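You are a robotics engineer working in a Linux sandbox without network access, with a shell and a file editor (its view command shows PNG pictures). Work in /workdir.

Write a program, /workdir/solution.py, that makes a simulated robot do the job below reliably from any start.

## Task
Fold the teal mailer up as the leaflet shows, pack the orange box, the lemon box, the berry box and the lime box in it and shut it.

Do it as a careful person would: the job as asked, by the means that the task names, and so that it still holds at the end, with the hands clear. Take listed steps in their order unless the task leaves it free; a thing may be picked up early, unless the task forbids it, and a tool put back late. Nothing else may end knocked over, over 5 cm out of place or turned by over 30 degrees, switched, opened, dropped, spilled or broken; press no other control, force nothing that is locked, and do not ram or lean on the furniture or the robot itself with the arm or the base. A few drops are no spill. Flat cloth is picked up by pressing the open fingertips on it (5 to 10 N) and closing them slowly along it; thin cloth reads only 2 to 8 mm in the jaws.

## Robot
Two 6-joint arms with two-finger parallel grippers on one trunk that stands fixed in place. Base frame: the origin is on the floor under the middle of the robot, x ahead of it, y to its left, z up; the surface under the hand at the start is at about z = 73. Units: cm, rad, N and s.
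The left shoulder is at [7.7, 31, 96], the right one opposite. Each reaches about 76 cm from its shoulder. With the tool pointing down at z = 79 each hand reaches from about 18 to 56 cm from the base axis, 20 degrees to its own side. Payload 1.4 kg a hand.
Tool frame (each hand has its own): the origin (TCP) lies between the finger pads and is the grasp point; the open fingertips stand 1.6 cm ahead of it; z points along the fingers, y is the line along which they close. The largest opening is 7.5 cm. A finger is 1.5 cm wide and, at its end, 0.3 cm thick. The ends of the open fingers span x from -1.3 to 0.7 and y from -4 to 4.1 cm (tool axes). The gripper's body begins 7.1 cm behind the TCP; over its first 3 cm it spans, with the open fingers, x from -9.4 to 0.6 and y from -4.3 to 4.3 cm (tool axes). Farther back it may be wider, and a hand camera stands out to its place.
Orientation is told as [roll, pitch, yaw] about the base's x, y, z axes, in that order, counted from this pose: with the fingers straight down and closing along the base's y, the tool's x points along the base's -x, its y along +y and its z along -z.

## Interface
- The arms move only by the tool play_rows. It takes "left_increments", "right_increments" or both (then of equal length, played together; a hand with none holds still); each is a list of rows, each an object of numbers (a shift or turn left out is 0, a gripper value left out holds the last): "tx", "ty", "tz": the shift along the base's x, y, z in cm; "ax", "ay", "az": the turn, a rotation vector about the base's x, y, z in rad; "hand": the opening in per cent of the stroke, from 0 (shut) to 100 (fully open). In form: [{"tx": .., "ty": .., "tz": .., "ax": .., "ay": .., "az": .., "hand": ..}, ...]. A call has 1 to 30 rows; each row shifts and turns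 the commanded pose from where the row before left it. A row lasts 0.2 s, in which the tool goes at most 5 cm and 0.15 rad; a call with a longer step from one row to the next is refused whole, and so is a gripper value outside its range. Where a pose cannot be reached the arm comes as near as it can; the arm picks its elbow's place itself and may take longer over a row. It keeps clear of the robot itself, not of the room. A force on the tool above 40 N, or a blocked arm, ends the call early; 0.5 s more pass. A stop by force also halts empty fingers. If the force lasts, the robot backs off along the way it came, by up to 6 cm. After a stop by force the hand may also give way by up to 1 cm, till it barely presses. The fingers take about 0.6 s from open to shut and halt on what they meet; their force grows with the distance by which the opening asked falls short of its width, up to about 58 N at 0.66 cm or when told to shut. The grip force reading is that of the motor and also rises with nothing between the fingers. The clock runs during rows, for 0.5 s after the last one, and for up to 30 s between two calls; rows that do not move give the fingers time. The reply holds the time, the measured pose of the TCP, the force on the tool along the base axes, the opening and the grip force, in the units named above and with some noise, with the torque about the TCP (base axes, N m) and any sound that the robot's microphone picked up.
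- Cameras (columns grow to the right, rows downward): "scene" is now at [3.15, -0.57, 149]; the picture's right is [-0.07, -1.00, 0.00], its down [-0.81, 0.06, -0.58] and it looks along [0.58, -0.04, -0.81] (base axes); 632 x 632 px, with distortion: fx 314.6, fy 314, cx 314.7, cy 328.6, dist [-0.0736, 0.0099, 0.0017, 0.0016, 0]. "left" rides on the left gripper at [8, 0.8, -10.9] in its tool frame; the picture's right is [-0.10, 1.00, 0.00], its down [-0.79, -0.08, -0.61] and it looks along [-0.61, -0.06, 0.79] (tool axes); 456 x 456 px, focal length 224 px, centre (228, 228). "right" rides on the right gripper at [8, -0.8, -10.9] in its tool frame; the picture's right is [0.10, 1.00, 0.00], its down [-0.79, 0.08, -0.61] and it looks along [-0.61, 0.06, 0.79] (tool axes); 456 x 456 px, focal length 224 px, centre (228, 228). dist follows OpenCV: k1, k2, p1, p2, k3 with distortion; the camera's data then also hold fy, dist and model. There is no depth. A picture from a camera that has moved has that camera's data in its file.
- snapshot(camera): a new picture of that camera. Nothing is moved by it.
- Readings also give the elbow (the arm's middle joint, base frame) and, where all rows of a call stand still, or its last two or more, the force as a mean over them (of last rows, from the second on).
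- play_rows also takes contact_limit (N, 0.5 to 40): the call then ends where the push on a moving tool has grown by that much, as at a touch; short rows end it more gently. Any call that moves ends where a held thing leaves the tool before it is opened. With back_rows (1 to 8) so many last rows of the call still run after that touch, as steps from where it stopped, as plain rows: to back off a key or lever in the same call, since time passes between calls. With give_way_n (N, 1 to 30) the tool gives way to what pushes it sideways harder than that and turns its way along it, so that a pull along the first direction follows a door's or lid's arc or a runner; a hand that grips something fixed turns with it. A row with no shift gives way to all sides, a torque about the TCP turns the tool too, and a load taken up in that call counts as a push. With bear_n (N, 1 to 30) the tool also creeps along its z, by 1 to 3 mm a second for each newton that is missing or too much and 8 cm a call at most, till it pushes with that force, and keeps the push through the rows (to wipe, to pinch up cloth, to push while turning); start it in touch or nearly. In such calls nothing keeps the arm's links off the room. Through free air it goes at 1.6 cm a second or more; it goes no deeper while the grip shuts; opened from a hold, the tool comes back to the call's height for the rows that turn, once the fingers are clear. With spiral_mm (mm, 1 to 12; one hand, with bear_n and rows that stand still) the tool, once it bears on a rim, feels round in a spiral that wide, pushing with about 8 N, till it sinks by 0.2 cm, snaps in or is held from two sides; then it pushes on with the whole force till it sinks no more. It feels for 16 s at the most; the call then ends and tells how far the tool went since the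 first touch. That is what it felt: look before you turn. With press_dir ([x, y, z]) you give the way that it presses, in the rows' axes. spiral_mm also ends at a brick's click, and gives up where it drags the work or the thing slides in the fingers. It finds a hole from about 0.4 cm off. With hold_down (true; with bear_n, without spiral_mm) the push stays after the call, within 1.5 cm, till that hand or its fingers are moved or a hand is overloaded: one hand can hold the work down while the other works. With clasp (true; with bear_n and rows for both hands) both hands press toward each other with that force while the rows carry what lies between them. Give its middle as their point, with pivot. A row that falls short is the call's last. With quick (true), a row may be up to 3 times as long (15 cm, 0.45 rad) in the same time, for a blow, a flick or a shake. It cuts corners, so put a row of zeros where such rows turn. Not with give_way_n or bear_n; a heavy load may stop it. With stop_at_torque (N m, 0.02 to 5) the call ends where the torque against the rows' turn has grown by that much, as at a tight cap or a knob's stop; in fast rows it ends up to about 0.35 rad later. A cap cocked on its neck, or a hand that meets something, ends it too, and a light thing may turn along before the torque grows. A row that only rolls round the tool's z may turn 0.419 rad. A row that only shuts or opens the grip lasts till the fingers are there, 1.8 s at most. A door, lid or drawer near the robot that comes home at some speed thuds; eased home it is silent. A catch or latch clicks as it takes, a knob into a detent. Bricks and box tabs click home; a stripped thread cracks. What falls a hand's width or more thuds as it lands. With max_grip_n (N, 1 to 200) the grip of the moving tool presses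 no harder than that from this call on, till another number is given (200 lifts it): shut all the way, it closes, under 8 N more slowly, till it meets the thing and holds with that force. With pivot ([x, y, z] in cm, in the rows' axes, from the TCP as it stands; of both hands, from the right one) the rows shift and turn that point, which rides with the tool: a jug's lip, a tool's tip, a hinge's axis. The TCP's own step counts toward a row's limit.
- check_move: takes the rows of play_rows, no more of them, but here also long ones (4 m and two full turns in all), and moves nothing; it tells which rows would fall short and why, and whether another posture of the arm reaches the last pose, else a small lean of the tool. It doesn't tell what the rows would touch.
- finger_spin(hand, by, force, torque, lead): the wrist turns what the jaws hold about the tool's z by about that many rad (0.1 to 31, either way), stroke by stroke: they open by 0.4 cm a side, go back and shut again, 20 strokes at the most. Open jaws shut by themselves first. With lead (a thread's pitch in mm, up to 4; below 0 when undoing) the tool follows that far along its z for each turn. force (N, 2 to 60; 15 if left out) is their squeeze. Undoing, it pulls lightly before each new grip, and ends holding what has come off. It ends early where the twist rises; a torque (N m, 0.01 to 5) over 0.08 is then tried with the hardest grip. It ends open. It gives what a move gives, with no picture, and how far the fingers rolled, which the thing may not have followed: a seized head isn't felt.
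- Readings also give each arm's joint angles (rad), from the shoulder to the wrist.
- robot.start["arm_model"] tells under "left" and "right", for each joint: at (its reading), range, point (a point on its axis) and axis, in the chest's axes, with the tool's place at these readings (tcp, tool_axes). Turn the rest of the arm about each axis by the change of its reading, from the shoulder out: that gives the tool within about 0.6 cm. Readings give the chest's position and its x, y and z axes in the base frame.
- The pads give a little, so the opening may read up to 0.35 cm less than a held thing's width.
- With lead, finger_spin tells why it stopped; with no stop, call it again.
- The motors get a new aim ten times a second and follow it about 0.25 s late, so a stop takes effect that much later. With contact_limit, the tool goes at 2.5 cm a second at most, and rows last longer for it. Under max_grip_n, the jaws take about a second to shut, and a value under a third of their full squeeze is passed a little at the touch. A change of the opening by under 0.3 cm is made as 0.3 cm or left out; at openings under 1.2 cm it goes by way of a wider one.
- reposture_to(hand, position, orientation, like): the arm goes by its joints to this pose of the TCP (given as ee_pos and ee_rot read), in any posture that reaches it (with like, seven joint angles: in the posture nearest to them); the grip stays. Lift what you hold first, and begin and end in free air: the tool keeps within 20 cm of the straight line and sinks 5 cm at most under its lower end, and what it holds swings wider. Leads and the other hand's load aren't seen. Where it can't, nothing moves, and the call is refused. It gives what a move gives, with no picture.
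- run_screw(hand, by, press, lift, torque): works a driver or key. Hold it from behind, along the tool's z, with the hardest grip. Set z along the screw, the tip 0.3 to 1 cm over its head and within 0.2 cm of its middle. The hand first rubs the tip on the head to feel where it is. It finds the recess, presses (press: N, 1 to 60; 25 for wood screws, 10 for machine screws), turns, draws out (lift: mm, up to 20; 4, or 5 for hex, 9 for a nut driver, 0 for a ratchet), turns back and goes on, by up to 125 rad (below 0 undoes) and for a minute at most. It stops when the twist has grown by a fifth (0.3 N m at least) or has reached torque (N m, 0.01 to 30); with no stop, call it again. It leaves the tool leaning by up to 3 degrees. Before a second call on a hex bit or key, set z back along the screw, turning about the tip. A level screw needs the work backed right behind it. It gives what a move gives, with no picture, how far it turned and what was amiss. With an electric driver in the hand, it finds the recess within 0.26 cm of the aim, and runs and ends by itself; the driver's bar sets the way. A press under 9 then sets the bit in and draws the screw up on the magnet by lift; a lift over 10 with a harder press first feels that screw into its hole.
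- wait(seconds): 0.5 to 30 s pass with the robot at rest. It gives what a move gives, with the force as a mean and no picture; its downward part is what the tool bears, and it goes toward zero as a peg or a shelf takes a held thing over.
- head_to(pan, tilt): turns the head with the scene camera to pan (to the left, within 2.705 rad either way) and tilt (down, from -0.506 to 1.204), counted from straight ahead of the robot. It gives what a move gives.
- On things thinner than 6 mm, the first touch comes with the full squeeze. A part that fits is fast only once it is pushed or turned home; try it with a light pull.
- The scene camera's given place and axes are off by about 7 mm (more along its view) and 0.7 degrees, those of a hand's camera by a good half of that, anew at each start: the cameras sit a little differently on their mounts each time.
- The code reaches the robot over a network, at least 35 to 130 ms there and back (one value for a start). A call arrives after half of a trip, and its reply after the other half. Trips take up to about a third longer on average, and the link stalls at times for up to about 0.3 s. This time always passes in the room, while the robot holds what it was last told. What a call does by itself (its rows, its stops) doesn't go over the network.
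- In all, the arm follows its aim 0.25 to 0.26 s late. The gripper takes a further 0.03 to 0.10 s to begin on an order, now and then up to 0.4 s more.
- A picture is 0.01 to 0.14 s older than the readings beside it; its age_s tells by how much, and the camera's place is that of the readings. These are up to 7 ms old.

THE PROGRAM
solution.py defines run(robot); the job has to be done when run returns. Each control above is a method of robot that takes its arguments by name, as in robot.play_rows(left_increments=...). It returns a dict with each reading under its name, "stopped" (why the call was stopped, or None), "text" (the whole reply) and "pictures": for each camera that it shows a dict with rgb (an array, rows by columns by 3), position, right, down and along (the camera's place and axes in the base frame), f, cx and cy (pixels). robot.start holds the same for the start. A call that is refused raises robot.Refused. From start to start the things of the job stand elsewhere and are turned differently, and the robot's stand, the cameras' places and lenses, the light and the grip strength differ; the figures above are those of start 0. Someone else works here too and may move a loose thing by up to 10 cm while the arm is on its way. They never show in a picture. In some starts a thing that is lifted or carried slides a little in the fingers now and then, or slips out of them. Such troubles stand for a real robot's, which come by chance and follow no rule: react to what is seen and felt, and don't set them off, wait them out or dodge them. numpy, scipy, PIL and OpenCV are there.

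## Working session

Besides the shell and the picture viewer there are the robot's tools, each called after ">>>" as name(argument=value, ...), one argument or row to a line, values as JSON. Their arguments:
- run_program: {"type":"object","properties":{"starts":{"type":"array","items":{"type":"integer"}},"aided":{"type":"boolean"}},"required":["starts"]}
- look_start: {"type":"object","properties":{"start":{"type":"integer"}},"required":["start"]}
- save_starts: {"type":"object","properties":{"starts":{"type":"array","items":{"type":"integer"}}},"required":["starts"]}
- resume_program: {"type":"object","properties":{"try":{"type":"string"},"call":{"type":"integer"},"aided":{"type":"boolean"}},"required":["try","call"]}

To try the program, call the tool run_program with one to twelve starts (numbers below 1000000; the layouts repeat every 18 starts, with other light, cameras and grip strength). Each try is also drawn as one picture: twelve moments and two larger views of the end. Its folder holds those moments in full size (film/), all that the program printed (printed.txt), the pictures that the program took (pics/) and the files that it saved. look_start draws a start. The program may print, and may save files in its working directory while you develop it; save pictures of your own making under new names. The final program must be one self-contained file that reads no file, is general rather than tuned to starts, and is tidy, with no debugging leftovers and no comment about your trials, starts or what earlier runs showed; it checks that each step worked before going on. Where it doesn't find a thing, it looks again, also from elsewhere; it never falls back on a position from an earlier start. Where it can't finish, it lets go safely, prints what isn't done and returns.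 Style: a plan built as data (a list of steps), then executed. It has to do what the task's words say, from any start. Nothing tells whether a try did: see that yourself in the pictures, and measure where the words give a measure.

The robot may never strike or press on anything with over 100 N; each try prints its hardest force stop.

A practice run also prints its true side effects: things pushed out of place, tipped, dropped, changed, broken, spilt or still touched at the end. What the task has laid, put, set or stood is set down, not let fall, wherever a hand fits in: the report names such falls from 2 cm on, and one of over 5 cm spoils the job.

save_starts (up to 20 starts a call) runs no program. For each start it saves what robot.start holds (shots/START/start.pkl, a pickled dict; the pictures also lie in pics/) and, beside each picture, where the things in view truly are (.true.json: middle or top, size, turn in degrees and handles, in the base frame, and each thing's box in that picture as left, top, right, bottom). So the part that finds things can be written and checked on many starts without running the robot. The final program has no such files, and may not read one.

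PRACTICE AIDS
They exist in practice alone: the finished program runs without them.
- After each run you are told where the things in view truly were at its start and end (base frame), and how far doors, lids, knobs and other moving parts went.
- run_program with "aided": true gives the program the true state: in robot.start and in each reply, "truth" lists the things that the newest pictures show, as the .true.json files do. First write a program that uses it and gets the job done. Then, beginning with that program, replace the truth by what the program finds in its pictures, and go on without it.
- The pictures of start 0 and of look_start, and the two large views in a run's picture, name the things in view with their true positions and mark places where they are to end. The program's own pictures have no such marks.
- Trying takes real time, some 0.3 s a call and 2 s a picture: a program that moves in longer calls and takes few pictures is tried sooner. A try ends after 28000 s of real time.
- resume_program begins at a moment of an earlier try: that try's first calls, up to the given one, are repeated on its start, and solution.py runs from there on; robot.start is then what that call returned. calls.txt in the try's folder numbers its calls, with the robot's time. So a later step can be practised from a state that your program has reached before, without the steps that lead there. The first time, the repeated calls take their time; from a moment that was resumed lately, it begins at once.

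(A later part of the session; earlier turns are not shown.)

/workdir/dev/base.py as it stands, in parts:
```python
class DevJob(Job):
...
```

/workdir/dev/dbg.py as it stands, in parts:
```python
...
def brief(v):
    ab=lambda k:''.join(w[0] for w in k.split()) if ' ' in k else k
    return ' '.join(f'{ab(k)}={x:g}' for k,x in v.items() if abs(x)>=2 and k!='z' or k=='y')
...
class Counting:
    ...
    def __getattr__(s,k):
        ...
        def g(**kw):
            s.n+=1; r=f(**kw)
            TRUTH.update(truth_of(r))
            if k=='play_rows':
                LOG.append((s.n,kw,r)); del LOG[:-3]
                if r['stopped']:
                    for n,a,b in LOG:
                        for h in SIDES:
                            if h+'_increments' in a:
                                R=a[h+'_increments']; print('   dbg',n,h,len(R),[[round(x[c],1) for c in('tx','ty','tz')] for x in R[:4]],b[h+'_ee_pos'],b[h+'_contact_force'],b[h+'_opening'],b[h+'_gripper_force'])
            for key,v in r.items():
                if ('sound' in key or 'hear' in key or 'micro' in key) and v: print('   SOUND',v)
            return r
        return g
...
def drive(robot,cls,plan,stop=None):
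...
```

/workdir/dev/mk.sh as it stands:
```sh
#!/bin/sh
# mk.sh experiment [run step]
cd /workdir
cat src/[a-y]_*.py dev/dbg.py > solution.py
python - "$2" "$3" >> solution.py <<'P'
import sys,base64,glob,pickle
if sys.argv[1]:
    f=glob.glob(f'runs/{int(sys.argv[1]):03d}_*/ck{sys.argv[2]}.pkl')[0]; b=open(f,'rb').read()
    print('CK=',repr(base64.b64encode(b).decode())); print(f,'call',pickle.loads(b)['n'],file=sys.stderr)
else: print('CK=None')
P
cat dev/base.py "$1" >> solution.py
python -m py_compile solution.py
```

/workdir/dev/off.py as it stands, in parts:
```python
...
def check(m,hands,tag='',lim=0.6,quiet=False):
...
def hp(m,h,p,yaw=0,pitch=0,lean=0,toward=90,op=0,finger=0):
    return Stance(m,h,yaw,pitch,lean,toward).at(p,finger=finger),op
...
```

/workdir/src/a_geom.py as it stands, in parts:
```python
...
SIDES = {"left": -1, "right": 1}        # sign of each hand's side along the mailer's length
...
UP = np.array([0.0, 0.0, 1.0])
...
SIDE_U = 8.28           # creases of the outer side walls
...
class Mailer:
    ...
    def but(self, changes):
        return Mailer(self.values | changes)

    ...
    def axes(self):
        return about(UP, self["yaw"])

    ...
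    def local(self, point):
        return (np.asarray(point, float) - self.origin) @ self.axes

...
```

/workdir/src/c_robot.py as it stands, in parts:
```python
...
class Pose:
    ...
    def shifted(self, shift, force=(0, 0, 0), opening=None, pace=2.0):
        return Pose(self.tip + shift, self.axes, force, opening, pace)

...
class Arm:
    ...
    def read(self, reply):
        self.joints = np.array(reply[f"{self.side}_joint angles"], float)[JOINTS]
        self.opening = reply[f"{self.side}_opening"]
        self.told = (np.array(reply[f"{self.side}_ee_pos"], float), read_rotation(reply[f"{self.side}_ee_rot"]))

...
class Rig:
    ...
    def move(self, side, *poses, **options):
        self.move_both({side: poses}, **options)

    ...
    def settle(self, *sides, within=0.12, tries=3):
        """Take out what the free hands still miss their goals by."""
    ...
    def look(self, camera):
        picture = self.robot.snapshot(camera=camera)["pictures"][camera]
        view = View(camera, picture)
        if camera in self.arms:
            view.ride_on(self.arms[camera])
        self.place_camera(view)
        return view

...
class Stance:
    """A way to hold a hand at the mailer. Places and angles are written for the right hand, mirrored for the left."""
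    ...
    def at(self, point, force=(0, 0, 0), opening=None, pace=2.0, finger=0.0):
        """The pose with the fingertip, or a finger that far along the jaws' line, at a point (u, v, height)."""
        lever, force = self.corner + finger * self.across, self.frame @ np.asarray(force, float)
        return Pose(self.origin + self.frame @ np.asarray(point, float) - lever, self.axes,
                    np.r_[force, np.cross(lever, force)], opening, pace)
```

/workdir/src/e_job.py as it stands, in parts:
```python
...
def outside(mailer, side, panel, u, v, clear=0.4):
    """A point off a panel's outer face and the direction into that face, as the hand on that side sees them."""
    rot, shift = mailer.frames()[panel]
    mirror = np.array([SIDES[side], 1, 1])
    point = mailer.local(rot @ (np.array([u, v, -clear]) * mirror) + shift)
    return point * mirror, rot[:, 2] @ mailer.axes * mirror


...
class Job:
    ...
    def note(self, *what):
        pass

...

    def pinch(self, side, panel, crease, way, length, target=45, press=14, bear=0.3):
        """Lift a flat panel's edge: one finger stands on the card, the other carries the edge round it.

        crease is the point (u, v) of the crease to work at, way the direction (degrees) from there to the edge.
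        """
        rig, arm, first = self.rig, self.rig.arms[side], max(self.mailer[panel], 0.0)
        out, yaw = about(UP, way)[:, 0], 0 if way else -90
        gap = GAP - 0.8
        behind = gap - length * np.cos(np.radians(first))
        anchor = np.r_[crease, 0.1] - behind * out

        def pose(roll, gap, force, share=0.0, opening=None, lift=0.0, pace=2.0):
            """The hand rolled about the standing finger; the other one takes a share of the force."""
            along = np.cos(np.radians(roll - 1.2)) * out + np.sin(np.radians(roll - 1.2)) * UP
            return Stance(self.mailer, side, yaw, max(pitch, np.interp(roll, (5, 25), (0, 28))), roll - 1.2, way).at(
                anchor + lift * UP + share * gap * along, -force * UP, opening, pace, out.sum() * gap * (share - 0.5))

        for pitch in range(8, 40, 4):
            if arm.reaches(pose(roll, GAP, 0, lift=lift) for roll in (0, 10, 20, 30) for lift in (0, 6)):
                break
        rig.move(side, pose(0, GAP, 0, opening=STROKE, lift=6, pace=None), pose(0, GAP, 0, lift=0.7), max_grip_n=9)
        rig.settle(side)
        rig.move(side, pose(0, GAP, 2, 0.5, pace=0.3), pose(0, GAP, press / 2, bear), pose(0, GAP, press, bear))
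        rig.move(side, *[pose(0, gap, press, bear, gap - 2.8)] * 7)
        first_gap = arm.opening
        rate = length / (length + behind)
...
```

>>> resume_program(
  try="044_start5",
  call=129,
  aided=true,
)

```text
start 5: the program ran to its end; ended at 411 s after 61 calls; force stops 0; side effects: none; picture: runs/047_start5/film.png
truly, at the start (base frame, cm): teal mailer middle [37.2, 0.6, 73.1], turned -57.0 degrees; orange box middle [46.4, 32.7, 73.9], turned 145.0 degrees; teal mailer inside top [37.6, 0.8, 73.2], turned -57.0 degrees; lemon box middle [54.5, -17.8, 73.9], turned -93.0 degrees; berry box middle [61.9, 18.7, 73.9], turned -51.0 degrees; lime box middle [52.3, -29.8, 73.9], turned 125.0 degrees; teal mailer left outer wall middle [31.4, 9.7, 73.1], turned to -0.0 degrees (shut 90.0, open 0.0); teal mailer left wall top middle [29.9, 12.0, 73.1], turned to -0.0 degrees (shut 90.0, open 0.0); teal mailer left inner wall middle [28.5, 14.3, 73.1], turned to -0.0 degrees (shut 90.0, open 0.0); teal mailer left back ear middle [37.9, 13.1, 73.1], turned to 0.0 degrees (shut 90.0, open 0.0); teal mailer left front ear middle [25.7, 5.3, 73.1], turned to -0.0 degrees (shut 90.0, open 0.0); teal mailer back wall middle [43.5, 4.6, 73.1], turned to -0.0 degrees (shut 90.0, open 0.0); teal mailer front wall middle [31.0, -3.3, 73.1], turned to 0.0 degrees (shut 90.0, open 0.0); teal mailer left lid wing middle [44.7, 16.4, 73.1], turned to 0.0 degrees (shut 90.0, open 0.0); flask cup middle [47.5, -60.0, 89.6], turned -90.0 degrees; teal mailer lid middle [49.6, 8.5, 73.1], turned to -0.0 degrees (shut 90.0, open 0.0)
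truly, at the end (base frame, cm): teal mailer middle [38.0, 0.2, 73.1], turned -85.0 degrees; orange box middle [46.4, 32.7, 73.9], turned 145.0 degrees; teal mailer inside top [38.4, 0.3, 73.2], turned -85.0 degrees; lemon box middle [41.5, -29.3, 73.9], turned -180.0 degrees; berry box middle [61.9, 18.7, 73.9], turned -51.0 degrees; lime box middle [52.3, -29.8, 73.9], turned 125.0 degrees; teal mailer left inner wall middle [36.5, 16.4, 73.1], turned to 0.5 degrees (shut 90.0, open 0.0); teal mailer right inner wall middle [39.4, -15.9, 73.1], turned to 0.6 degrees (shut 90.0, open 0.0); teal mailer left wall top middle [36.8, 13.7, 73.1], turned to -0.5 degrees (shut 90.0, open 0.0); teal mailer right front ear middle [35.4, -8.2, 75.8], turned to 85.6 degrees (shut 90.0, open 0.0); teal mailer left front ear middle [33.9, 8.1, 75.8], turned to 84.0 degrees (shut 90.0, open 0.0); teal mailer right wall top middle [39.2, -13.3, 73.1], turned to -0.6 degrees (shut 90.0, open 0.0); teal mailer left lid wing middle [44.3, 10.1, 82.8], turned to 0.1 degrees (shut 90.0, open 0.0); teal mailer left outer wall middle [37.0, 11.0, 73.1], turned to 0.1 degrees (shut 90.0, open 0.0); teal mailer right outer wall middle [39.0, -10.5, 73.1], turned to 0.0 degrees (shut 90.0, open 0.0); teal mailer right lid wing middle [45.3, -8.3, 82.9], turned to 22.4 degrees (shut 90.0, open 0.0)
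truly, parts that move: teal mailer left outer wall turns from 90 (shut) to 0 (open) degrees: -0 at the start, -0 to 2.2 on the way, 0.1 at the end; teal mailer left wall top turns from 90 (shut) to 0 (open) degrees: -0 at the start, -0.7 to 1.1 on the way, -0.5 at the end; teal mailer left inner wall turns from 90 (shut) to 0 (open) degrees: -0 at the start, -0 to 1 on the way, 0.5 at the end; teal mailer left back ear turns from 90 (shut) to 0 (open) degrees: 0 at the start, -1.3 to 141 on the way, 82.6 at the end; teal mailer left front ear turns from 90 (shut) to 0 (open) degrees: -0 at the start, -1 to 143.3 on the way, 84 at the end; teal mailer back wall turns from 90 (shut) to 0 (open) degrees: -0 at the start, -0 to 85 on the way, 76 at the end; teal mailer front wall turns from 90 (shut) to 0 (open) degrees: 0 at the start, 0 to 83.7 on the way, 77.9 at the end; teal mailer left lid wing turns from 90 (shut) to 0 (open) degrees: 0 at the start, 0 to 0.1 on the way, 0.1 at the end
[21 c129] set {'front': 83.7}
[22 c129] hold left (17.3, 0) [23 c130] ear right back
   in  R(10.6 6.8 1.0|-0.1 -0.2 -0.1 o0.0 g0 F0 2 -1) -1.2 nan
   25  R(10.8 4.7 2.5|-0.2 0.6 0.6 o0.0 g0 F0 3 -2) 13.9 nan
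   60  R(9.9 3.5 3.5|0.3 0.9 0.7 o0.0 g0 F2 3 -3) 49.4 nan
   90  R(7.7 1.7 3.4|-0.2 -0.2 0.5 o0.0 g0 F0 -0 -1) 104.4 nan
   134  R(5.0 2.6 2.5|-0.3 0.3 0.6 o0.0 g0 F2 -3 1) 138.9 74.2
   out  R(15.5 2.6 9.5|-0.1 0.3 0.5 o0.0 g0 F-1 -0 -1) 82.2 nan
[24 c143] ear right front
   in  R(10.6 -6.9 1.1|-0.1 -0.0 0.1 o0.0 g0 F-0 0 -2) -1 83.6
   25  R(11.0 -4.4 1.5|0.1 -0.4 -0.2 o0.0 g0 F0 -2 0) 13 nan
   60  R(9.6 -2.7 2.0|0.0 -0.4 -0.2 o0.0 g0 F1 -4 1) 68.9 nan
   90  R(7.8 -1.3 2.4|-0.1 0.3 0.2 o0.0 g0 F1 -2 0) 104.4 80.9
   134  R(5.2 -2.4 1.6|-0.2 -0.2 0.2 o0.0 g0 F1 0 0) 145.8 79
   out  R(15.7 -2.1 8.6|0.1 0.1 0.2 o0.0 g0 F0 -1 -2) 85.7 nan
[25 c155] withdraw left [26 c157] rest right [27 c158] see    see x=38 y=0.2 yaw=-85 front=77.4 back=72.9 rfe=85.7 rbe=82.2 rw=22.4
[28 c159] hold right (17.3, 0) [29 c160] ear left back
   in  L(-10.7 7.0 1.0|-0.0 0.1 -0.1 o0.0 g36 F0 -1 -0) -1 nan
   25  L(-11.0 4.4 2.3|-0.0 0.3 0.3 o0.0 g36 F-1 4 -2) 17.1 nan
   60  L(-9.7 2.6 3.1|-0.1 0.2 0.4 o0.0 g36 F1 2 0) 62.2 nan
   90  L(-7.9 1.6 3.1|-0.0 -0.1 0.3 o0.0 g36 F-1 1 -0) 101.9 81.8
   134  L(-5.2 2.7 2.3|0.2 0.4 0.5 o0.0 g35 F-2 -0 1) 140.6 76
   out  L(-15.6 2.6 9.4|0.0 0.4 0.6 o0.0 g36 F0 -1 -2) 82.6 nan
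[30 c173] ear left front
   in  L(-10.8 -7.3 0.9|-0.1 -0.3 -0.1 o0.0 g36 F1 0 -4) -0.9 nan
   25  L(-10.9 -4.5 1.7|0.0 -0.3 -0.1 o0.0 g36 F-1 -1 -1) 14.8 nan
   60  L(-9.7 -2.9 2.2|-0.2 -0.4 -0.3 o0.0 g36 F-3 -2 0) 61.5 nan
   90  L(-7.8 -1.8 2.5|0.0 0.1 -0.0 o0.0 g36 F-0 -2 1) 103.1 80.8
   134  L(-5.3 -2.6 1.8|0.1 -0.2 0.1 o0.0 g36 F-2 -1 1) 142.8 78.2
   out  L(-15.5 -2.3 9.0|0.1 0.0 0.3 o0.0 g36 F-0 0 -1) 84 nan
[31 c186] withdraw right [32 c188] rest left [33 c189] see    see x=38 y=0.2 yaw=-85 lfe=84 lbe=82.6 front=77.9 back=76 rfe=85.6 rbe=82.1 rw=22.4
[34 call 190] end
```

```bash
cd /workdir; cat > dev/x5.py <<'E'
# outer, fold, along the inner, clear, pitch, lean, gap of the second finger to the wall
KS=[(3,22,1.9,.5,0,55,None),(20,32,2.1,.35,0,55,None),(50,42,2.6,.25,8,56,None),(78,55,3.0,.15,22,52,None),(93,72,3.3,.1,34,36,.6),(92,95,3.3,.1,38,18,.1),(90,125,3.3,.1,38,3,0),(90,155,3.2,.05,38,0,0),(90,178,3.1,0,38,0,0)]
def side_pose(m,side,key,v=-1.0):
    outer,fold,along,clear,pitch,lean,room=key
    mm=m.but({f'{side} outer':outer,f'{side} rim':fold/2,f'{side} inner':fold/2})
    p,n=outside(mm,side,f'{side} inner',13.76+along,v,clear); p[2]=max(p[2],.3)
    op=0 if room is None else (SIDE_U+.1+room-p[0])/np.cos(np.radians(lean))
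    return mm,Stance(m,side,-90,pitch,lean,180).at(p,n*min(.9,.3+outer/120),op,.7,-op/2),op
E
cat > /tmp/t.py <<'E'
exec(open('/workdir/dev/k.py').read()); exec(open('/workdir/dev/x5.py').read())
m=m.but({f'{s} {w} ear':84 for s in SIDES for w in('front','back')}).but(dict(front=82,back=82))
for hs in ((-90,38,18,180),(0,38,0,90)):
  h=hp(m,'left',(4 if hs[0] else 4.5,-.7,.15),*hs)
  for k in KS if hs[0] else KS[4:7]:
    mm,p,op=side_pose(m,'right',k); check(mm,{'right':(p,op),'left':h},f'{k[:2]} {m.local(p.tip).round(1)} {op:.1f}',.4)
for roll in (0,16,32):
    check(m.but({'right inner':roll*1.4}),{'right':(Stance(m,'right',-90,34,roll,0).at([11.6,-1,.1],finger=-3.5),6.5)},f'pinch {roll}',.4)
E
python /tmp/t.py
```

```text
(3, 22) [15.7 -1.   0.8] 0.0 r.fing-ri 0.0; l.fing-front 0.3; l.fing-lfe 0.0
(20, 32) [14.9 -1.   3.5] 0.0 r.fing-ri 0.4; l.fing-front 0.3; l.fing-lfe 0.0
(50, 42) [11.9 -0.6  7. ] 0.0 l.fing-front 0.3; l.fing-lfe 0.0
(78, 55) [ 7.4 -0.5  7.9] 0.0 l.fing-front 0.3; l.fing-lfe 0.0
(93, 72) [ 7.  -0.5  5. ] 5.5 l.fing-front 0.3; l.fing-lfe 0.0
(92, 95) [ 6.6 -0.6  4.8] 4.2 l.fing-front 0.3; l.fing-lfe 0.0
(90, 125) [ 6.8 -0.6  3.7] 3.3 r.fing-rfe 0.3; r.fing-ro 0.2; r.fing-rr 0.2; l.fing-front 0.3; l.fing-lfe 0.0
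(90, 155) [ 7.4 -0.6  2.7] 2.0 r.fing-rfe 0.0; r.fing-ro 0.1; r.fing-rr 0.1; l.fing-front 0.3; l.fing-lfe 0.0
(90, 178) [ 8.  -0.6  2.3] 0.7 r.fing-rfe 0.0; r.fing-ro 0.1; r.fing-rr 0.1; r.fing-ri 0.0; l.fing-front 0.3; l.fing-lfe 0.0
(93, 72) [ 7.  -0.5  5. ] 5.5 l.fing-lfe 0.2
(92, 95) [ 6.6 -0.6  4.8] 4.2 l.fing-lfe 0.2
(90, 125) [ 6.8 -0.6  3.7] 3.3 r.fing-rfe 0.3; r.fing-ro 0.2; r.fing-rr 0.2; l.fing-lfe 0.2; HANDS 3.7
pinch 0 ok
pinch 16 r.fing-rfe 0.0
pinch 32 r.fing-front 0.0; r.fing-rfe 0.0
```

```bash
cd /workdir; sed -i 's/def pinch(self, side, panel, crease, way, length, target=45,/def pinch(self, side, panel, crease, way, length, least=8, target=45,/; s/for pitch in range(8, 40, 4):/for pitch in range(least, 40, 4):/' src/e_job.py
cat >> dev/x5.py <<'E'
def roll(self,side):
    rig,m=self.rig,self.mailer
    st=Stance(m,side,-90,0,55,180)
    rig.move(side,st.at([21.5,-1,6],opening=0,pace=None),st.at([20.5,-1,1.0]),max_grip_n=200); rig.settle(side)
    rig.move(side,st.at([20,-1,.3],-.5*UP,pace=.4),st.at([17,-1,.3],-.5*UP,pace=.6))
    P=(f'{side} outer',f'{side} rim',f'{side} inner',f'{side} front ear',f'{side} back ear','front','back')
    self.note('in',*P)
    K=np.array([[-9 if x is None else x for x in k] for k in KS],float)
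    for a,b in zip(K,K[1:]):
        poses=[]
        for t in np.linspace(0,1,6)[1:]:
            k=list(a+t*(b-a)); k[-1]=None if b[-1]<0 else (b[-1] if a[-1]<0 else k[-1])
            poses.append(side_pose(m,side,k)[1])
        rig.move(side,*poses); rig.look(side); rig.look('scene'); self.note('%d/%d'%tuple(b[:2]),*P); print('      ',brief({k:TRUTH[k] for k in P if k in TRUTH}))
    g=rig.arms[side].goal
    rig.move(side,*[g.shifted(0,opening=0)]*5,max_grip_n=30); self.note('squeezed',*P)
    rig.move(side,*[g.shifted(0,opening=2.5)]*3,g.shifted(-7*g.axes[:,2])); rig.look(side)
DevJob.roll=roll
PLAN=[()]*34+[('ramp','right','right inner',(13.5,-.3),0,5.08,32,39),('rest','right'),('see',),('hold','left',(3.3,0),(-90,34,16,180),0,14),('roll','right'),('withdraw','left'),('rest','right'),('see',)]
def run(robot): drive(robot,DevJob,PLAN)
E
sh dev/mk.sh dev/x5.py 47 34
```

```text
runs/047_start5/ck34.pkl call 190
```

>>> resume_program(
  try="047_start5",
  call=190,
  aided=true,
)

```text
start 5: the program ran to its end; ended at 498 s after 62 calls; force stops 0; side effects: none; picture: runs/048_start5/film.png
truly, at the start (base frame, cm): teal mailer middle [37.2, 0.6, 73.1], turned -57.0 degrees; orange box middle [46.4, 32.7, 73.9], turned 145.0 degrees; teal mailer inside top [37.6, 0.8, 73.2], turned -57.0 degrees; lemon box middle [54.5, -17.8, 73.9], turned -93.0 degrees; berry box middle [61.9, 18.7, 73.9], turned -51.0 degrees; lime box middle [52.3, -29.8, 73.9], turned 125.0 degrees; teal mailer left outer wall middle [31.4, 9.7, 73.1], turned to -0.0 degrees (shut 90.0, open 0.0); teal mailer left wall top middle [29.9, 12.0, 73.1], turned to -0.0 degrees (shut 90.0, open 0.0); teal mailer left inner wall middle [28.5, 14.3, 73.1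], turned to -0.0 degrees (shut 90.0, open 0.0); teal mailer left back ear middle [37.9, 13.1, 73.1], turned to 0.0 degrees (shut 90.0, open 0.0); teal mailer left front ear middle [25.7, 5.3, 73.1], turned to -0.0 degrees (shut 90.0, open 0.0); teal mailer back wall middle [43.5, 4.6, 73.1], turned to -0.0 degrees (shut 90.0, open 0.0); teal mailer front wall middle [31.0, -3.3, 73.1], turned to 0.0 degrees (shut 90.0, open 0.0); teal mailer left lid wing middle [44.7, 16.4, 73.1], turned to 0.0 degrees (shut 90.0, open 0.0); flask cup middle [47.5, -60.0, 89.6], turned -90.0 degrees; teal mailer lid middle [49.6, 8.5, 73.1], turned to -0.0 degrees (shut 90.0, open 0.0)
truly, at the end (base frame, cm): teal mailer middle [37.9, 0.1, 73.1], turned -84.0 degrees; orange box middle [46.4, 32.7, 73.9], turned 145.0 degrees; teal mailer inside top [38.3, 0.2, 73.2], turned -84.0 degrees; lemon box middle [41.1, -26.4, 73.9], turned -180.0 degrees; berry box middle [61.9, 18.7, 73.9], turned -51.0 degrees; lime box middle [52.3, -29.8, 73.9], turned 125.0 degrees; teal mailer left inner wall middle [36.1, 16.2, 73.1], turned to 0.5 degrees (shut 90.0, open 0.0); teal mailer right wall top middle [39.2, -11.3, 77.2], turned to 32.8 degrees (shut 90.0, open 0.0); teal mailer right inner wall middle [39.0, -9.3, 78.7], turned to 66.1 degrees (shut 90.0, open 0.0); teal mailer left wall top middle [36.4, 13.6, 73.1], turned to -0.5 degrees (shut 90.0, open 0.0); teal mailer right front ear middle [35.5, -8.4, 75.8], turned to 85.7 degrees (shut 90.0, open 0.0); teal mailer left lid wing middle [43.9, 10.1, 82.8], turned to 0.1 degrees (shut 90.0, open 0.0); teal mailer right outer wall middle [39.0, -9.7, 75.0], turned to 50.4 degrees (shut 90.0, open 0.0); teal mailer left outer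 wall middle [36.7, 10.8, 73.1], turned to 0.1 degrees (shut 90.0, open 0.0); teal mailer right lid wing middle [45.3, -8.3, 82.9], turned to 22.3 degrees (shut 90.0, open 0.0); teal mailer left back ear middle [40.4, 8.8, 75.8], turned to 82.4 degrees (shut 90.0, open 0.0)
truly, parts that move: teal mailer left outer wall turns from 90 (shut) to 0 (open) degrees: -0 at the start, -0 to 2.2 on the way, 0.1 at the end; teal mailer left wall top turns from 90 (shut) to 0 (open) degrees: -0 at the start, -0.7 to 1.1 on the way, -0.5 at the end; teal mailer left inner wall turns from 90 (shut) to 0 (open) degrees: -0 at the start, -0 to 1 on the way, 0.5 at the end; teal mailer left back ear turns from 90 (shut) to 0 (open) degrees: 0 at the start, -1.3 to 141 on the way, 82.4 at the end; teal mailer left front ear turns from 90 (shut) to 0 (open) degrees: -0 at the start, -1 to 143.3 on the way, 83.8 at the end; teal mailer back wall turns from 90 (shut) to 0 (open) degrees: -0 at the start, -0 to 85 on the way, 77.3 at the end; teal mailer front wall turns from 90 (shut) to 0 (open) degrees: 0 at the start, 0 to 83.7 on the way, 78.3 at the end; teal mailer left lid wing turns from 90 (shut) to 0 (open) degrees: 0 at the start, 0 to 0.1 on the way, 0.1 at the end
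[34 c190] ramp right right inner
 p32 o6.5>6.5 a9.1 p32 o6.5>6.4 a14.8 p32 o6.5>4.7 a6 -> 6
   see x=37.7 y=0.2 yaw=-84 ri=6 rfe=85.7 rbe=82 rw=22.4 front=77.4 back=76
 p32 o6.8>6.7 a14.9 p32 o6.8>6.4 a23.5 p32 o6.8>5.9 a31.5 -> 14.6
   see x=37.8 y=0.2 yaw=-84 ri=14.6 rfe=85.7 rbe=82 rw=22.3 front=77.5 back=76
[35 c214] rest right [36 c215] see    see x=37.8 y=0.2 yaw=-84 ri=14.6 rfe=85.7 rbe=82 rw=22.3 front=77.5 back=76 lbe=82.4
[37 c216] hold left (3.3, 0) [38 c217] roll right
   in  R(17.3 -1.1 0.2|0.3 -0.1 -0.1 o0.0 g0 F1 2 1) 2 2.2 16.6 85.7 82 77.5 76
   20/32  R(15.0 -1.2 3.2|0.1 -0.2 -0.3 o0.0 g0 F1 3 -2) 20.2 6.8 21.9 85.7 82 77.5 76
       ro=20.3 rr=6.8 ri=21.9 rfe=85.7 rbe=82 front=77.5 back=76
   50/42  R(11.9 -0.7 6.8|0.1 -0.1 -0.2 o0.0 g0 F2 2 -1) 56 6 21.2 85.7 81.9 77.5 76
       ro=56 rr=6 ri=21.2 rfe=85.7 rbe=81.9 front=77.5 back=76
   78/55  R(7.6 -0.6 7.6|0.1 -0.1 -0.2 o0.0 g0 F0 2 -0) 89.3 5.8 21.1 89.2 89.2 77.5 76
       ro=89.3 rr=5.8 ri=21.1 rfe=89.2 rbe=89.2 front=77.5 back=76
   93/72  R(7.2 -0.6 5.0|0.2 -0.1 -0.1 o5.5 g1 F1 1 1) 93.8 29.4 39.2 106.3 nan 77.4 75.9
       ro=93.8 rr=29.8 ri=39.2 rfe=106.4 rbe=104.7 front=77.4 back=75.9
   92/95  R(6.8 -0.6 4.6|0.2 -0.1 -0.1 o4.2 g0 F1 -0 0) 91.4 53.7 42.2 95.7 96.6 77.4 75.9
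       ro=91.4 rr=53.7 ri=42.2 rfe=95.7 rbe=96.6 front=77.4 back=75.9
   90/125  R(6.6 -0.3 3.8|-0.1 0.2 0.1 o3.2 g0 F2 -2 1) 88.6 64.7 59.3 90.6 nan 77.4 76.1
       ro=88.6 rr=64.7 ri=59.3 rfe=90.6 rbe=96.6 front=77.4 back=76.1
   90/155  R(7.3 -0.1 2.9|-0.1 0.4 0.3 o1.9 g1 F2 -2 3) 89.3 56.9 96.5 90.2 nan 77.4 76.2
       ro=89.3 rr=56.8 ri=96.6 rfe=90.2 rbe=96.6 front=77.4 back=76.3
   90/178  R(7.9 -0.0 2.8|-0.1 0.5 0.5 o0.7 g13 F-1 -2 6) 90.3 56.4 119.7 90.7 nan 77.7 76.6
       ro=90.3 rr=56.4 ri=119.7 rfe=90.7 rbe=96.6 front=77.7 back=76.7
   squeezed  R(7.9 -0.0 2.8|-0.1 0.5 0.5 o0.6 g30 F-0 -1 6) 90.2 57 122.2 89.9 nan 78.2 77.1
[39 c248] withdraw left [40 c250] rest right [41 c251] see    see x=37.9 y=0.1 yaw=-84 ri=66.1 rr=32.8 ro=50.4 rfe=85.7 rbe=82.2 rw=22.3 front=78.3 back=77.3 lbe=82.4 lfe=83.8
[42 call 252] end
```

```bash
cd /workdir; python - <<'E'
s=open('dev/dbg.py').read()
s=s.replace("""                if ('sound' in key or 'hear' in key or 'micro' in key) and v: print('   SOUND',v)
""","""                if ('sound' in key or 'hear' in key or 'micro' in key) and v: print('   SOUND',key,v)
            for line in r.get('text','').split('\\n'):
                if any(w in line for w in('click','thud','crack','sound','snap ')): print('   TEXT',line[:150])
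""")
open('dev/dbg.py','w').write(s)
s=open('dev/x5.py').read()
i=s.index('KS='); j=s.index('def side_pose')
s=s[:i]+"KS=[(3,22,1.9,.5,0,50,None),(20,30,2.1,.35,0,50,None),(50,32,2.5,.25,8,52,None),(82,38,2.8,.15,22,50,None),(93,68,2.9,.1,34,36,.6),(92,95,3.0,.1,38,18,.2),(90,125,3.15,.1,38,3,.1),(90,155,3.5,.05,38,0,.1),(90,178,3.9,0,38,0,.05)]\n"+s[j:]
s=s.replace("n*min(.9,.3+outer/120),op","n*min(.9,.3+outer/120)-UP*np.interp(fold,(125,178),(0,4)),op").replace("-90,0,55,180)","-90,0,50,180)")
s=s.replace("rig.move(side,*poses); rig.look(side); rig.look('scene'); self.note('%d/%d'%tuple(b[:2]),*P); print('      ',brief({k:TRUTH[k] for k in P if k in TRUTH}))","rig.move(side,*poses); b[1]>100 and self.note('%d/%d'%tuple(b[:2]),*P)")
s=s.replace("""    rig.move(side,*[g.shifted(0,opening=0)]*5,max_grip_n=30); self.note('squeezed',*P)
""","""    for grip,down in ((4,6),(8,10),(15,15),(30,22)):
        rig.move(side,*[g.shifted(0,-down*UP,opening=0)]*5,max_grip_n=grip); self.note('squeezed',*P)
""")
open('dev/x5.py','w').write(s)
E
sh dev/mk.sh dev/x5.py 48 38
```

```text
runs/048_start5/ck38.pkl call 217
```

>>> resume_program(
  try="048_start5",
  call=217,
  aided=true,
)

```text
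start 5: the program ran to its end; ended at 483 s after 11 calls; force stops 0; side effects: sampler is still touched; sampler right side is still touched; sampler right inner is still touched; picture: runs/049_start5/film.png
truly, at the start (base frame, cm): teal mailer middle [37.2, 0.6, 73.1], turned -57.0 degrees; orange box middle [46.4, 32.7, 73.9], turned 145.0 degrees; teal mailer inside top [37.6, 0.8, 73.2], turned -57.0 degrees; lemon box middle [54.5, -17.8, 73.9], turned -93.0 degrees; berry box middle [61.9, 18.7, 73.9], turned -51.0 degrees; lime box middle [52.3, -29.8, 73.9], turned 125.0 degrees; teal mailer left outer wall middle [31.4, 9.7, 73.1], turned to -0.0 degrees (shut 90.0, open 0.0); teal mailer left wall top middle [29.9, 12.0, 73.1], turned to -0.0 degrees (shut 90.0, open 0.0); teal mailer left inner wall middle [28.5, 14.3, 73.1], turned to -0.0 degrees (shut 90.0, open 0.0); teal mailer left back ear middle [37.9, 13.1, 73.1], turned to 0.0 degrees (shut 90.0, open 0.0); teal mailer left front ear middle [25.7, 5.3, 73.1], turned to -0.0 degrees (shut 90.0, open 0.0); teal mailer back wall middle [43.5, 4.6, 73.1], turned to -0.0 degrees (shut 90.0, open 0.0); teal mailer front wall middle [31.0, -3.3, 73.1], turned to 0.0 degrees (shut 90.0, open 0.0); teal mailer left lid wing middle [44.7, 16.4, 73.1], turned to 0.0 degrees (shut 90.0, open 0.0); flask cup middle [47.5, -60.0, 89.6], turned -90.0 degrees; teal mailer lid middle [49.6, 8.5, 73.1], turned to -0.0 degrees (shut 90.0, open 0.0)
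truly, at the end (base frame, cm): teal mailer middle [37.9, 0.2, 73.1], turned -84.0 degrees; orange box middle [46.4, 32.7, 73.9], turned 145.0 degrees; teal mailer inside top [38.3, 0.2, 73.2], turned -84.0 degrees; berry box middle [61.9, 18.7, 73.9], turned -51.0 degrees; lime box middle [52.3, -29.8, 73.9], turned 125.0 degrees; teal mailer right inner wall middle [38.8, -7.4, 76.0], turned to 127.0 degrees (shut 90.0, open 0.0); teal mailer right outer wall middle [38.8, -8.1, 75.6], turned to 90.4 degrees (shut 90.0, open 0.0); teal mailer right front ear middle [35.5, -8.2, 75.8], turned to 89.8 degrees (shut 90.0, open 0.0); teal mailer right wall top middle [38.8, -7.9, 78.3], turned to 46.1 degrees (shut 90.0, open 0.0); teal mailer front wall middle [32.5, -0.4, 75.5], turned to 77.9 degrees (shut 90.0, open 0.0); teal mailer left back ear middle [40.4, 8.8, 75.8], turned to 82.4 degrees (shut 90.0, open 0.0); teal mailer left outer wall middle [36.7, 10.9, 73.1], turned to 0.1 degrees (shut 90.0, open 0.0); teal mailer back wall middle [43.3, 0.8, 75.6], turned to 77.1 degrees (shut 90.0, open 0.0); teal mailer left wall top middle [36.4, 13.6, 73.1], turned to -0.5 degrees (shut 90.0, open 0.0); teal mailer right lid wing middle [45.3, -8.2, 83.0], turned to 22.3 degrees (shut 90.0, open 0.0); teal mailer lid middle [44.9, 0.9, 82.7], turned to 0.4 degrees (shut 90.0, open 0.0)
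truly, parts that move: teal mailer left outer wall turns from 90 (shut) to 0 (open) degrees: -0 at the start, -0 to 0.1 on the way, 0.1 at the end; teal mailer left wall top turns from 90 (shut) to 0 (open) degrees: -0 at the start, -0.5 to -0 on the way, -0.5 at the end; teal mailer left inner wall turns from 90 (shut) to 0 (open) degrees: -0 at the start, -0 to 0.5 on the way, 0.5 at the end; teal mailer left back ear turns from 90 (shut) to 0 (open) degrees: 0 at the start, 0 to 82.4 on the way, 82.4 at the end; teal mailer left front ear turns from 90 (shut) to 0 (open) degrees: -0 at the start, -0 to 84 on the way, 83.8 at the end; teal mailer back wall turns from 90 (shut) to 0 (open) degrees: -0 at the start, -0 to 77.1 on the way, 77.1 at the end; teal mailer front wall turns from 90 (shut) to 0 (open) degrees: 0 at the start, 0 to 78.8 on the way, 77.9 at the end; teal mailer left lid wing turns from 90 (shut) to 0 (open) degrees: 0 at the start, 0 to 0.1 on the way, 0.1 at the end
[38 c217] roll right
   in  R(17.5 -0.8 0.2|0.5 0.2 -0.1 o0.0 g0 F2 3 0) 1.3 2.6 17.4 85.7 nan 77.5 76
   90/125  R(6.8 -0.4 4.0|-0.1 0.2 0.1 o3.2 g0 F1 -1 2) 86.1 18.7 105.5 88.4 88.3 77.4 76
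   90/155  R(7.2 -0.4 2.3|-0.2 0.2 -0.1 o2.2 g1 F-1 0 3) 90.4 23.3 128.4 89.9 89.9 77.4 76.4
   dbg 226 right 5 [[-0.3, -0.2, -1.0], [-0.0, -0.0, -0.2], [0.0, -0.0, -0.1], [0.0, -0.0, -0.1]] [37.32, -6.9, 78.29] [-1.0, -1.2, 1.6] 3.24 0.4
   dbg 227 right 5 [[0.0, -0.0, -0.4], [-0.1, -0.1, -0.4], [-0.1, -0.2, -0.4], [-0.1, -0.2, -0.4]] [37.35, -7.19, 76.65] [0.2, 0.8, 2.6] 2.22 0.9
   dbg 228 right 5 [[-0.4, -0.7, -0.6], [-0.6, -0.5, -0.6], [-0.2, -0.1, -0.3], [-0.1, -0.2, -0.2]] [37.5, -7.82, 76.23] [0.7, -0.6, 0.2] 0.92 7.3
TROUBLE a move was cut short: stopped in row 5 (right hand): the hel stopped in row 5 (right hand): the held thing left the tool; the commanded pose is now the measured one
```

```bash
cd /workdir && ls && wc -l src/* dev/*.py && cat src/a_geom.py
```

```text
__pycache__
dev
pics
runs
shots
solution.py
src
start0
  186 src/a_geom.py
  159 src/b_vision.py
  244 src/c_robot.py
   48 src/d_cal.py
  185 src/e_job.py
   28 dev/an2.py
   47 dev/base.py
   29 dev/cal0.py
    8 dev/crop.py
   74 dev/dbg.py
   15 dev/dims.py
   25 dev/e1.py
   30 dev/e2.py
   20 dev/e3.py
   28 dev/e4.py
   36 dev/e5.py
   32 dev/e6.py
   22 dev/e7.py
   72 dev/fit0.py
   37 dev/job.py
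   20 dev/k.py
   63 dev/lib0.py
   99 dev/off.py
   18 dev/t_find.py
   20 dev/util.py
   28 dev/x1.py
   11 dev/x2.py
   24 dev/x3.py
   15 dev/x4.py
   29 dev/x5.py
 1652 total
import copy
import itertools

import cv2
import numpy as np
from scipy.ndimage import map_coordinates
from scipy.optimize import least_squares
from scipy.spatial.transform import Rotation

SIDES = {"left": -1, "right": 1}        # sign of each hand's side along the mailer's length
TABLE_Z = 73.0
UP = np.array([0.0, 0.0, 1.0])


class Trouble(Exception):
    """A step could not be done."""


# ---------------------------------------------------------------- geometry

def turn(vector):
    return cv2.Rodrigues(np.asarray(vector, float))[0]


def turn_vector(matrix):
    return Rotation.from_matrix(matrix).as_rotvec()


def about(axis, degrees):
    return turn(np.asarray(axis, float) * np.radians(degrees))


def unit(vector):
    vector = np.asarray(vector, float)
    return vector / np.linalg.norm(vector, axis=-1, keepdims=True)


def wrap(degrees, period=360.0):
    return (degrees + period / 2) % period - period / 2


FINGERS_DOWN = np.diag([-1.0, 1.0, -1.0])


def read_rotation(angles):
    return Rotation.from_euler("xyz", angles).as_matrix() @ FINGERS_DOWN


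# ---------------------------------------------------------------- the mailer
# Flat coordinates (cm): u along the floor's length, v toward the lid, w out of the inner face.

CARD = 0.16
WALL = 5.0              # height of the walls
HALF_V = 4.89           # creases of the front and back wall
EAR_U = 8.05            # creases of the ears
SIDE_U = 8.28           # creases of the outer side walls
LID_U = 7.46            # creases of the lid's wings
LID = 9.58              # depth of the lid


def _panels():
    """name: (parent, point on the crease, crease axis, outline), parents first."""
    def both(half):
        return half + [(-u, v) for u, v in reversed(half)]

    notch = [(1.1 * np.cos(a), -9.9 + 1.05 * np.sin(a)) for a in np.radians([70, 35, 0])]
    panels = {
        "floor": (None, (0, 0), (1, 0), both([(SIDE_U, -HALF_V), (SIDE_U, HALF_V)])),
        "front": ("floor", (0, -HALF_V), (-1, 0), both(notch + [(EAR_U, -9.9), (EAR_U, -HALF_V)])),
        "back": ("floor", (0, HALF_V), (1, 0), both([(EAR_U, HALF_V), (EAR_U, 9.89)])),
        "lid": ("back", (0, 9.89), (1, 0), both([(LID_U, 9.89), (LID_U, 19.47)])),
        "tuck": ("lid", (0, 19.47), (1, 0),
                 both([(7.0, 19.47), (7.0, 22.0), (6.75, 22.95), (6.0, 23.7), (5.0, 23.95)])),
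    }
    ear = [(EAR_U, 5.08), (12.15, 5.08), (12.5, 5.45), (12.5, 8.05), (10.2, 9.6), (EAR_U, 9.72)]
    right = {
        "front ear": ("front", EAR_U, [(u, -v) for u, v in reversed(ear)]),
        "back ear": ("back", EAR_U, ear),
        "outer": ("floor", SIDE_U, [(SIDE_U, -4.9), (13.29, -4.9), (13.29, 4.9), (SIDE_U, 4.9)]),
        "rim": ("{} outer", 13.29, [(13.29, -4.65), (13.76, -4.65), (13.76, 4.65), (13.29, 4.65)]),
        "inner": ("{} rim", 13.76, [(13.76, -4.62), (18.58, -4.32), (18.58, 4.32), (13.76, 4.62)]),
        "wing": ("lid", LID_U, [(LID_U, 10.0), (8.7, 10.5), (9.7, 11.3), (10.7, 12.5),
                                (11.58, 14.1), (11.58, 17.6), (LID_U, 19.0)]),
    }
    for side, s in SIDES.items():
        for name, (parent, crease, outline) in right.items():
            outline = [(s * u, v) for u, v in outline][::s]
            panels[f"{side} {name}"] = (parent.format(side), (s * crease, 0), (0, -s), outline)
    return {name: (parent, np.r_[point, 0.0], np.r_[axis, 0.0], np.c_[outline, np.zeros(len(outline))])
            for name, (parent, point, axis, outline) in panels.items()}


PANELS = _panels()


class Mailer:
    """Where the mailer lies (x, y, yaw) and how far each crease is folded, all angles in degrees."""

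    def __init__(self, values):
        self.values = {name: 0.0 for name in PANELS if name != "floor"} | values

    def __getitem__(self, key):
        return self.values[key]

    def but(self, changes):
        return Mailer(self.values | changes)

    @property
    def axes(self):
        return about(UP, self["yaw"])

    @property
    def origin(self):
        return np.array([self["x"], self["y"], TABLE_Z])

    def place(self, point):
        """From the mailer's axes (u, v, height over the table) to the base frame."""
        return np.asarray(point, float) @ self.axes.T + self.origin

    def local(self, point):
        return (np.asarray(point, float) - self.origin) @ self.axes

    def frames(self):
        """For each panel, the rotation and shift that take its flat coordinates to the base frame."""
        frames = {"floor": (self.axes, self.origin + UP * CARD / 2)}
        for name, (parent, point, axis, _) in PANELS.items():
            if parent:
                rot, shift = frames[parent]
                fold = about(axis, self[name])
                frames[name] = (rot @ fold, shift + rot @ (point - fold @ point))
        return frames

    def outlines(self):
        return {name: PANELS[name][3] @ rot.T + shift for name, (rot, shift) in self.frames().items()}


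# ---------------------------------------------------------------- arm kinematics

JOINTS = [0, 1, 3, 4, 5, 6]


class Chain:
    """The six joints of one arm."""

    def __init__(self, start, side):
        model = start["arm_model"][side]
        chest = np.array(start["chest position"], float)
        self.zero = np.array(model["at"])[JOINTS]
        self.limits = np.array(model["range"])[JOINTS]
        self.points = np.array(model["point"])[JOINTS] + chest
        self.axes = unit(np.array(model["axis"])[JOINTS])
        self.tcp = np.array(model["tcp"]) + chest
        self.tool = Rotation.from_matrix(np.array(model["tool_axes"]).T).as_matrix()

    def adjusted(self, offsets, shift, tilt):
        """This chain with offsets in its joints, and with its shoulder shifted and tilted."""
        chain, rot, shoulder = copy.copy(self), turn(np.r_[tilt, 0.0]), self.points[0]
        chain.zero, chain.axes, chain.tool = self.zero - offsets, self.axes @ rot.T, rot @ self.tool
        chain.points, chain.tcp = ((p - shoulder) @ rot.T + shoulder + shift for p in (self.points, self.tcp))
        return chain

    def links(self, q):
        """The TCP, the tool's axes, and a point and the direction of each joint's axis."""
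        rot, shift, points, axes = np.eye(3), np.zeros(3), [], []
        for point, axis, angle in zip(self.points, self.axes, q - self.zero):
            points.append(rot @ point + shift)
            axes.append(rot @ axis)
            step = turn(axis * angle)
            shift = shift + rot @ (point - step @ point)
            rot = rot @ step
        return rot @ self.tcp + shift, rot @ self.tool, np.array(points), np.array(axes)

    def pose(self, q):
        return self.links(q)[:2]

    def solve(self, position, rotation, q, lever=20.0):
        """Joint angles near q for a pose, and by how much (cm) they miss it."""
        for _ in range(60):
            tcp, tool, points, axes = self.links(q)
            miss = np.r_[position - tcp, lever * cv2.Rodrigues(rotation @ tool.T)[0].ravel()]
            if np.linalg.norm(miss) < 0.005:
                break
            jac = np.vstack([np.cross(axes, tcp - points).T, lever * axes.T])
            step = np.linalg.solve(jac.T @ jac + 0.5 * np.eye(6), jac.T @ miss)
            q = q + step * min(1.0, 0.4 / np.abs(step).max())
        return q, np.linalg.norm(miss)
```

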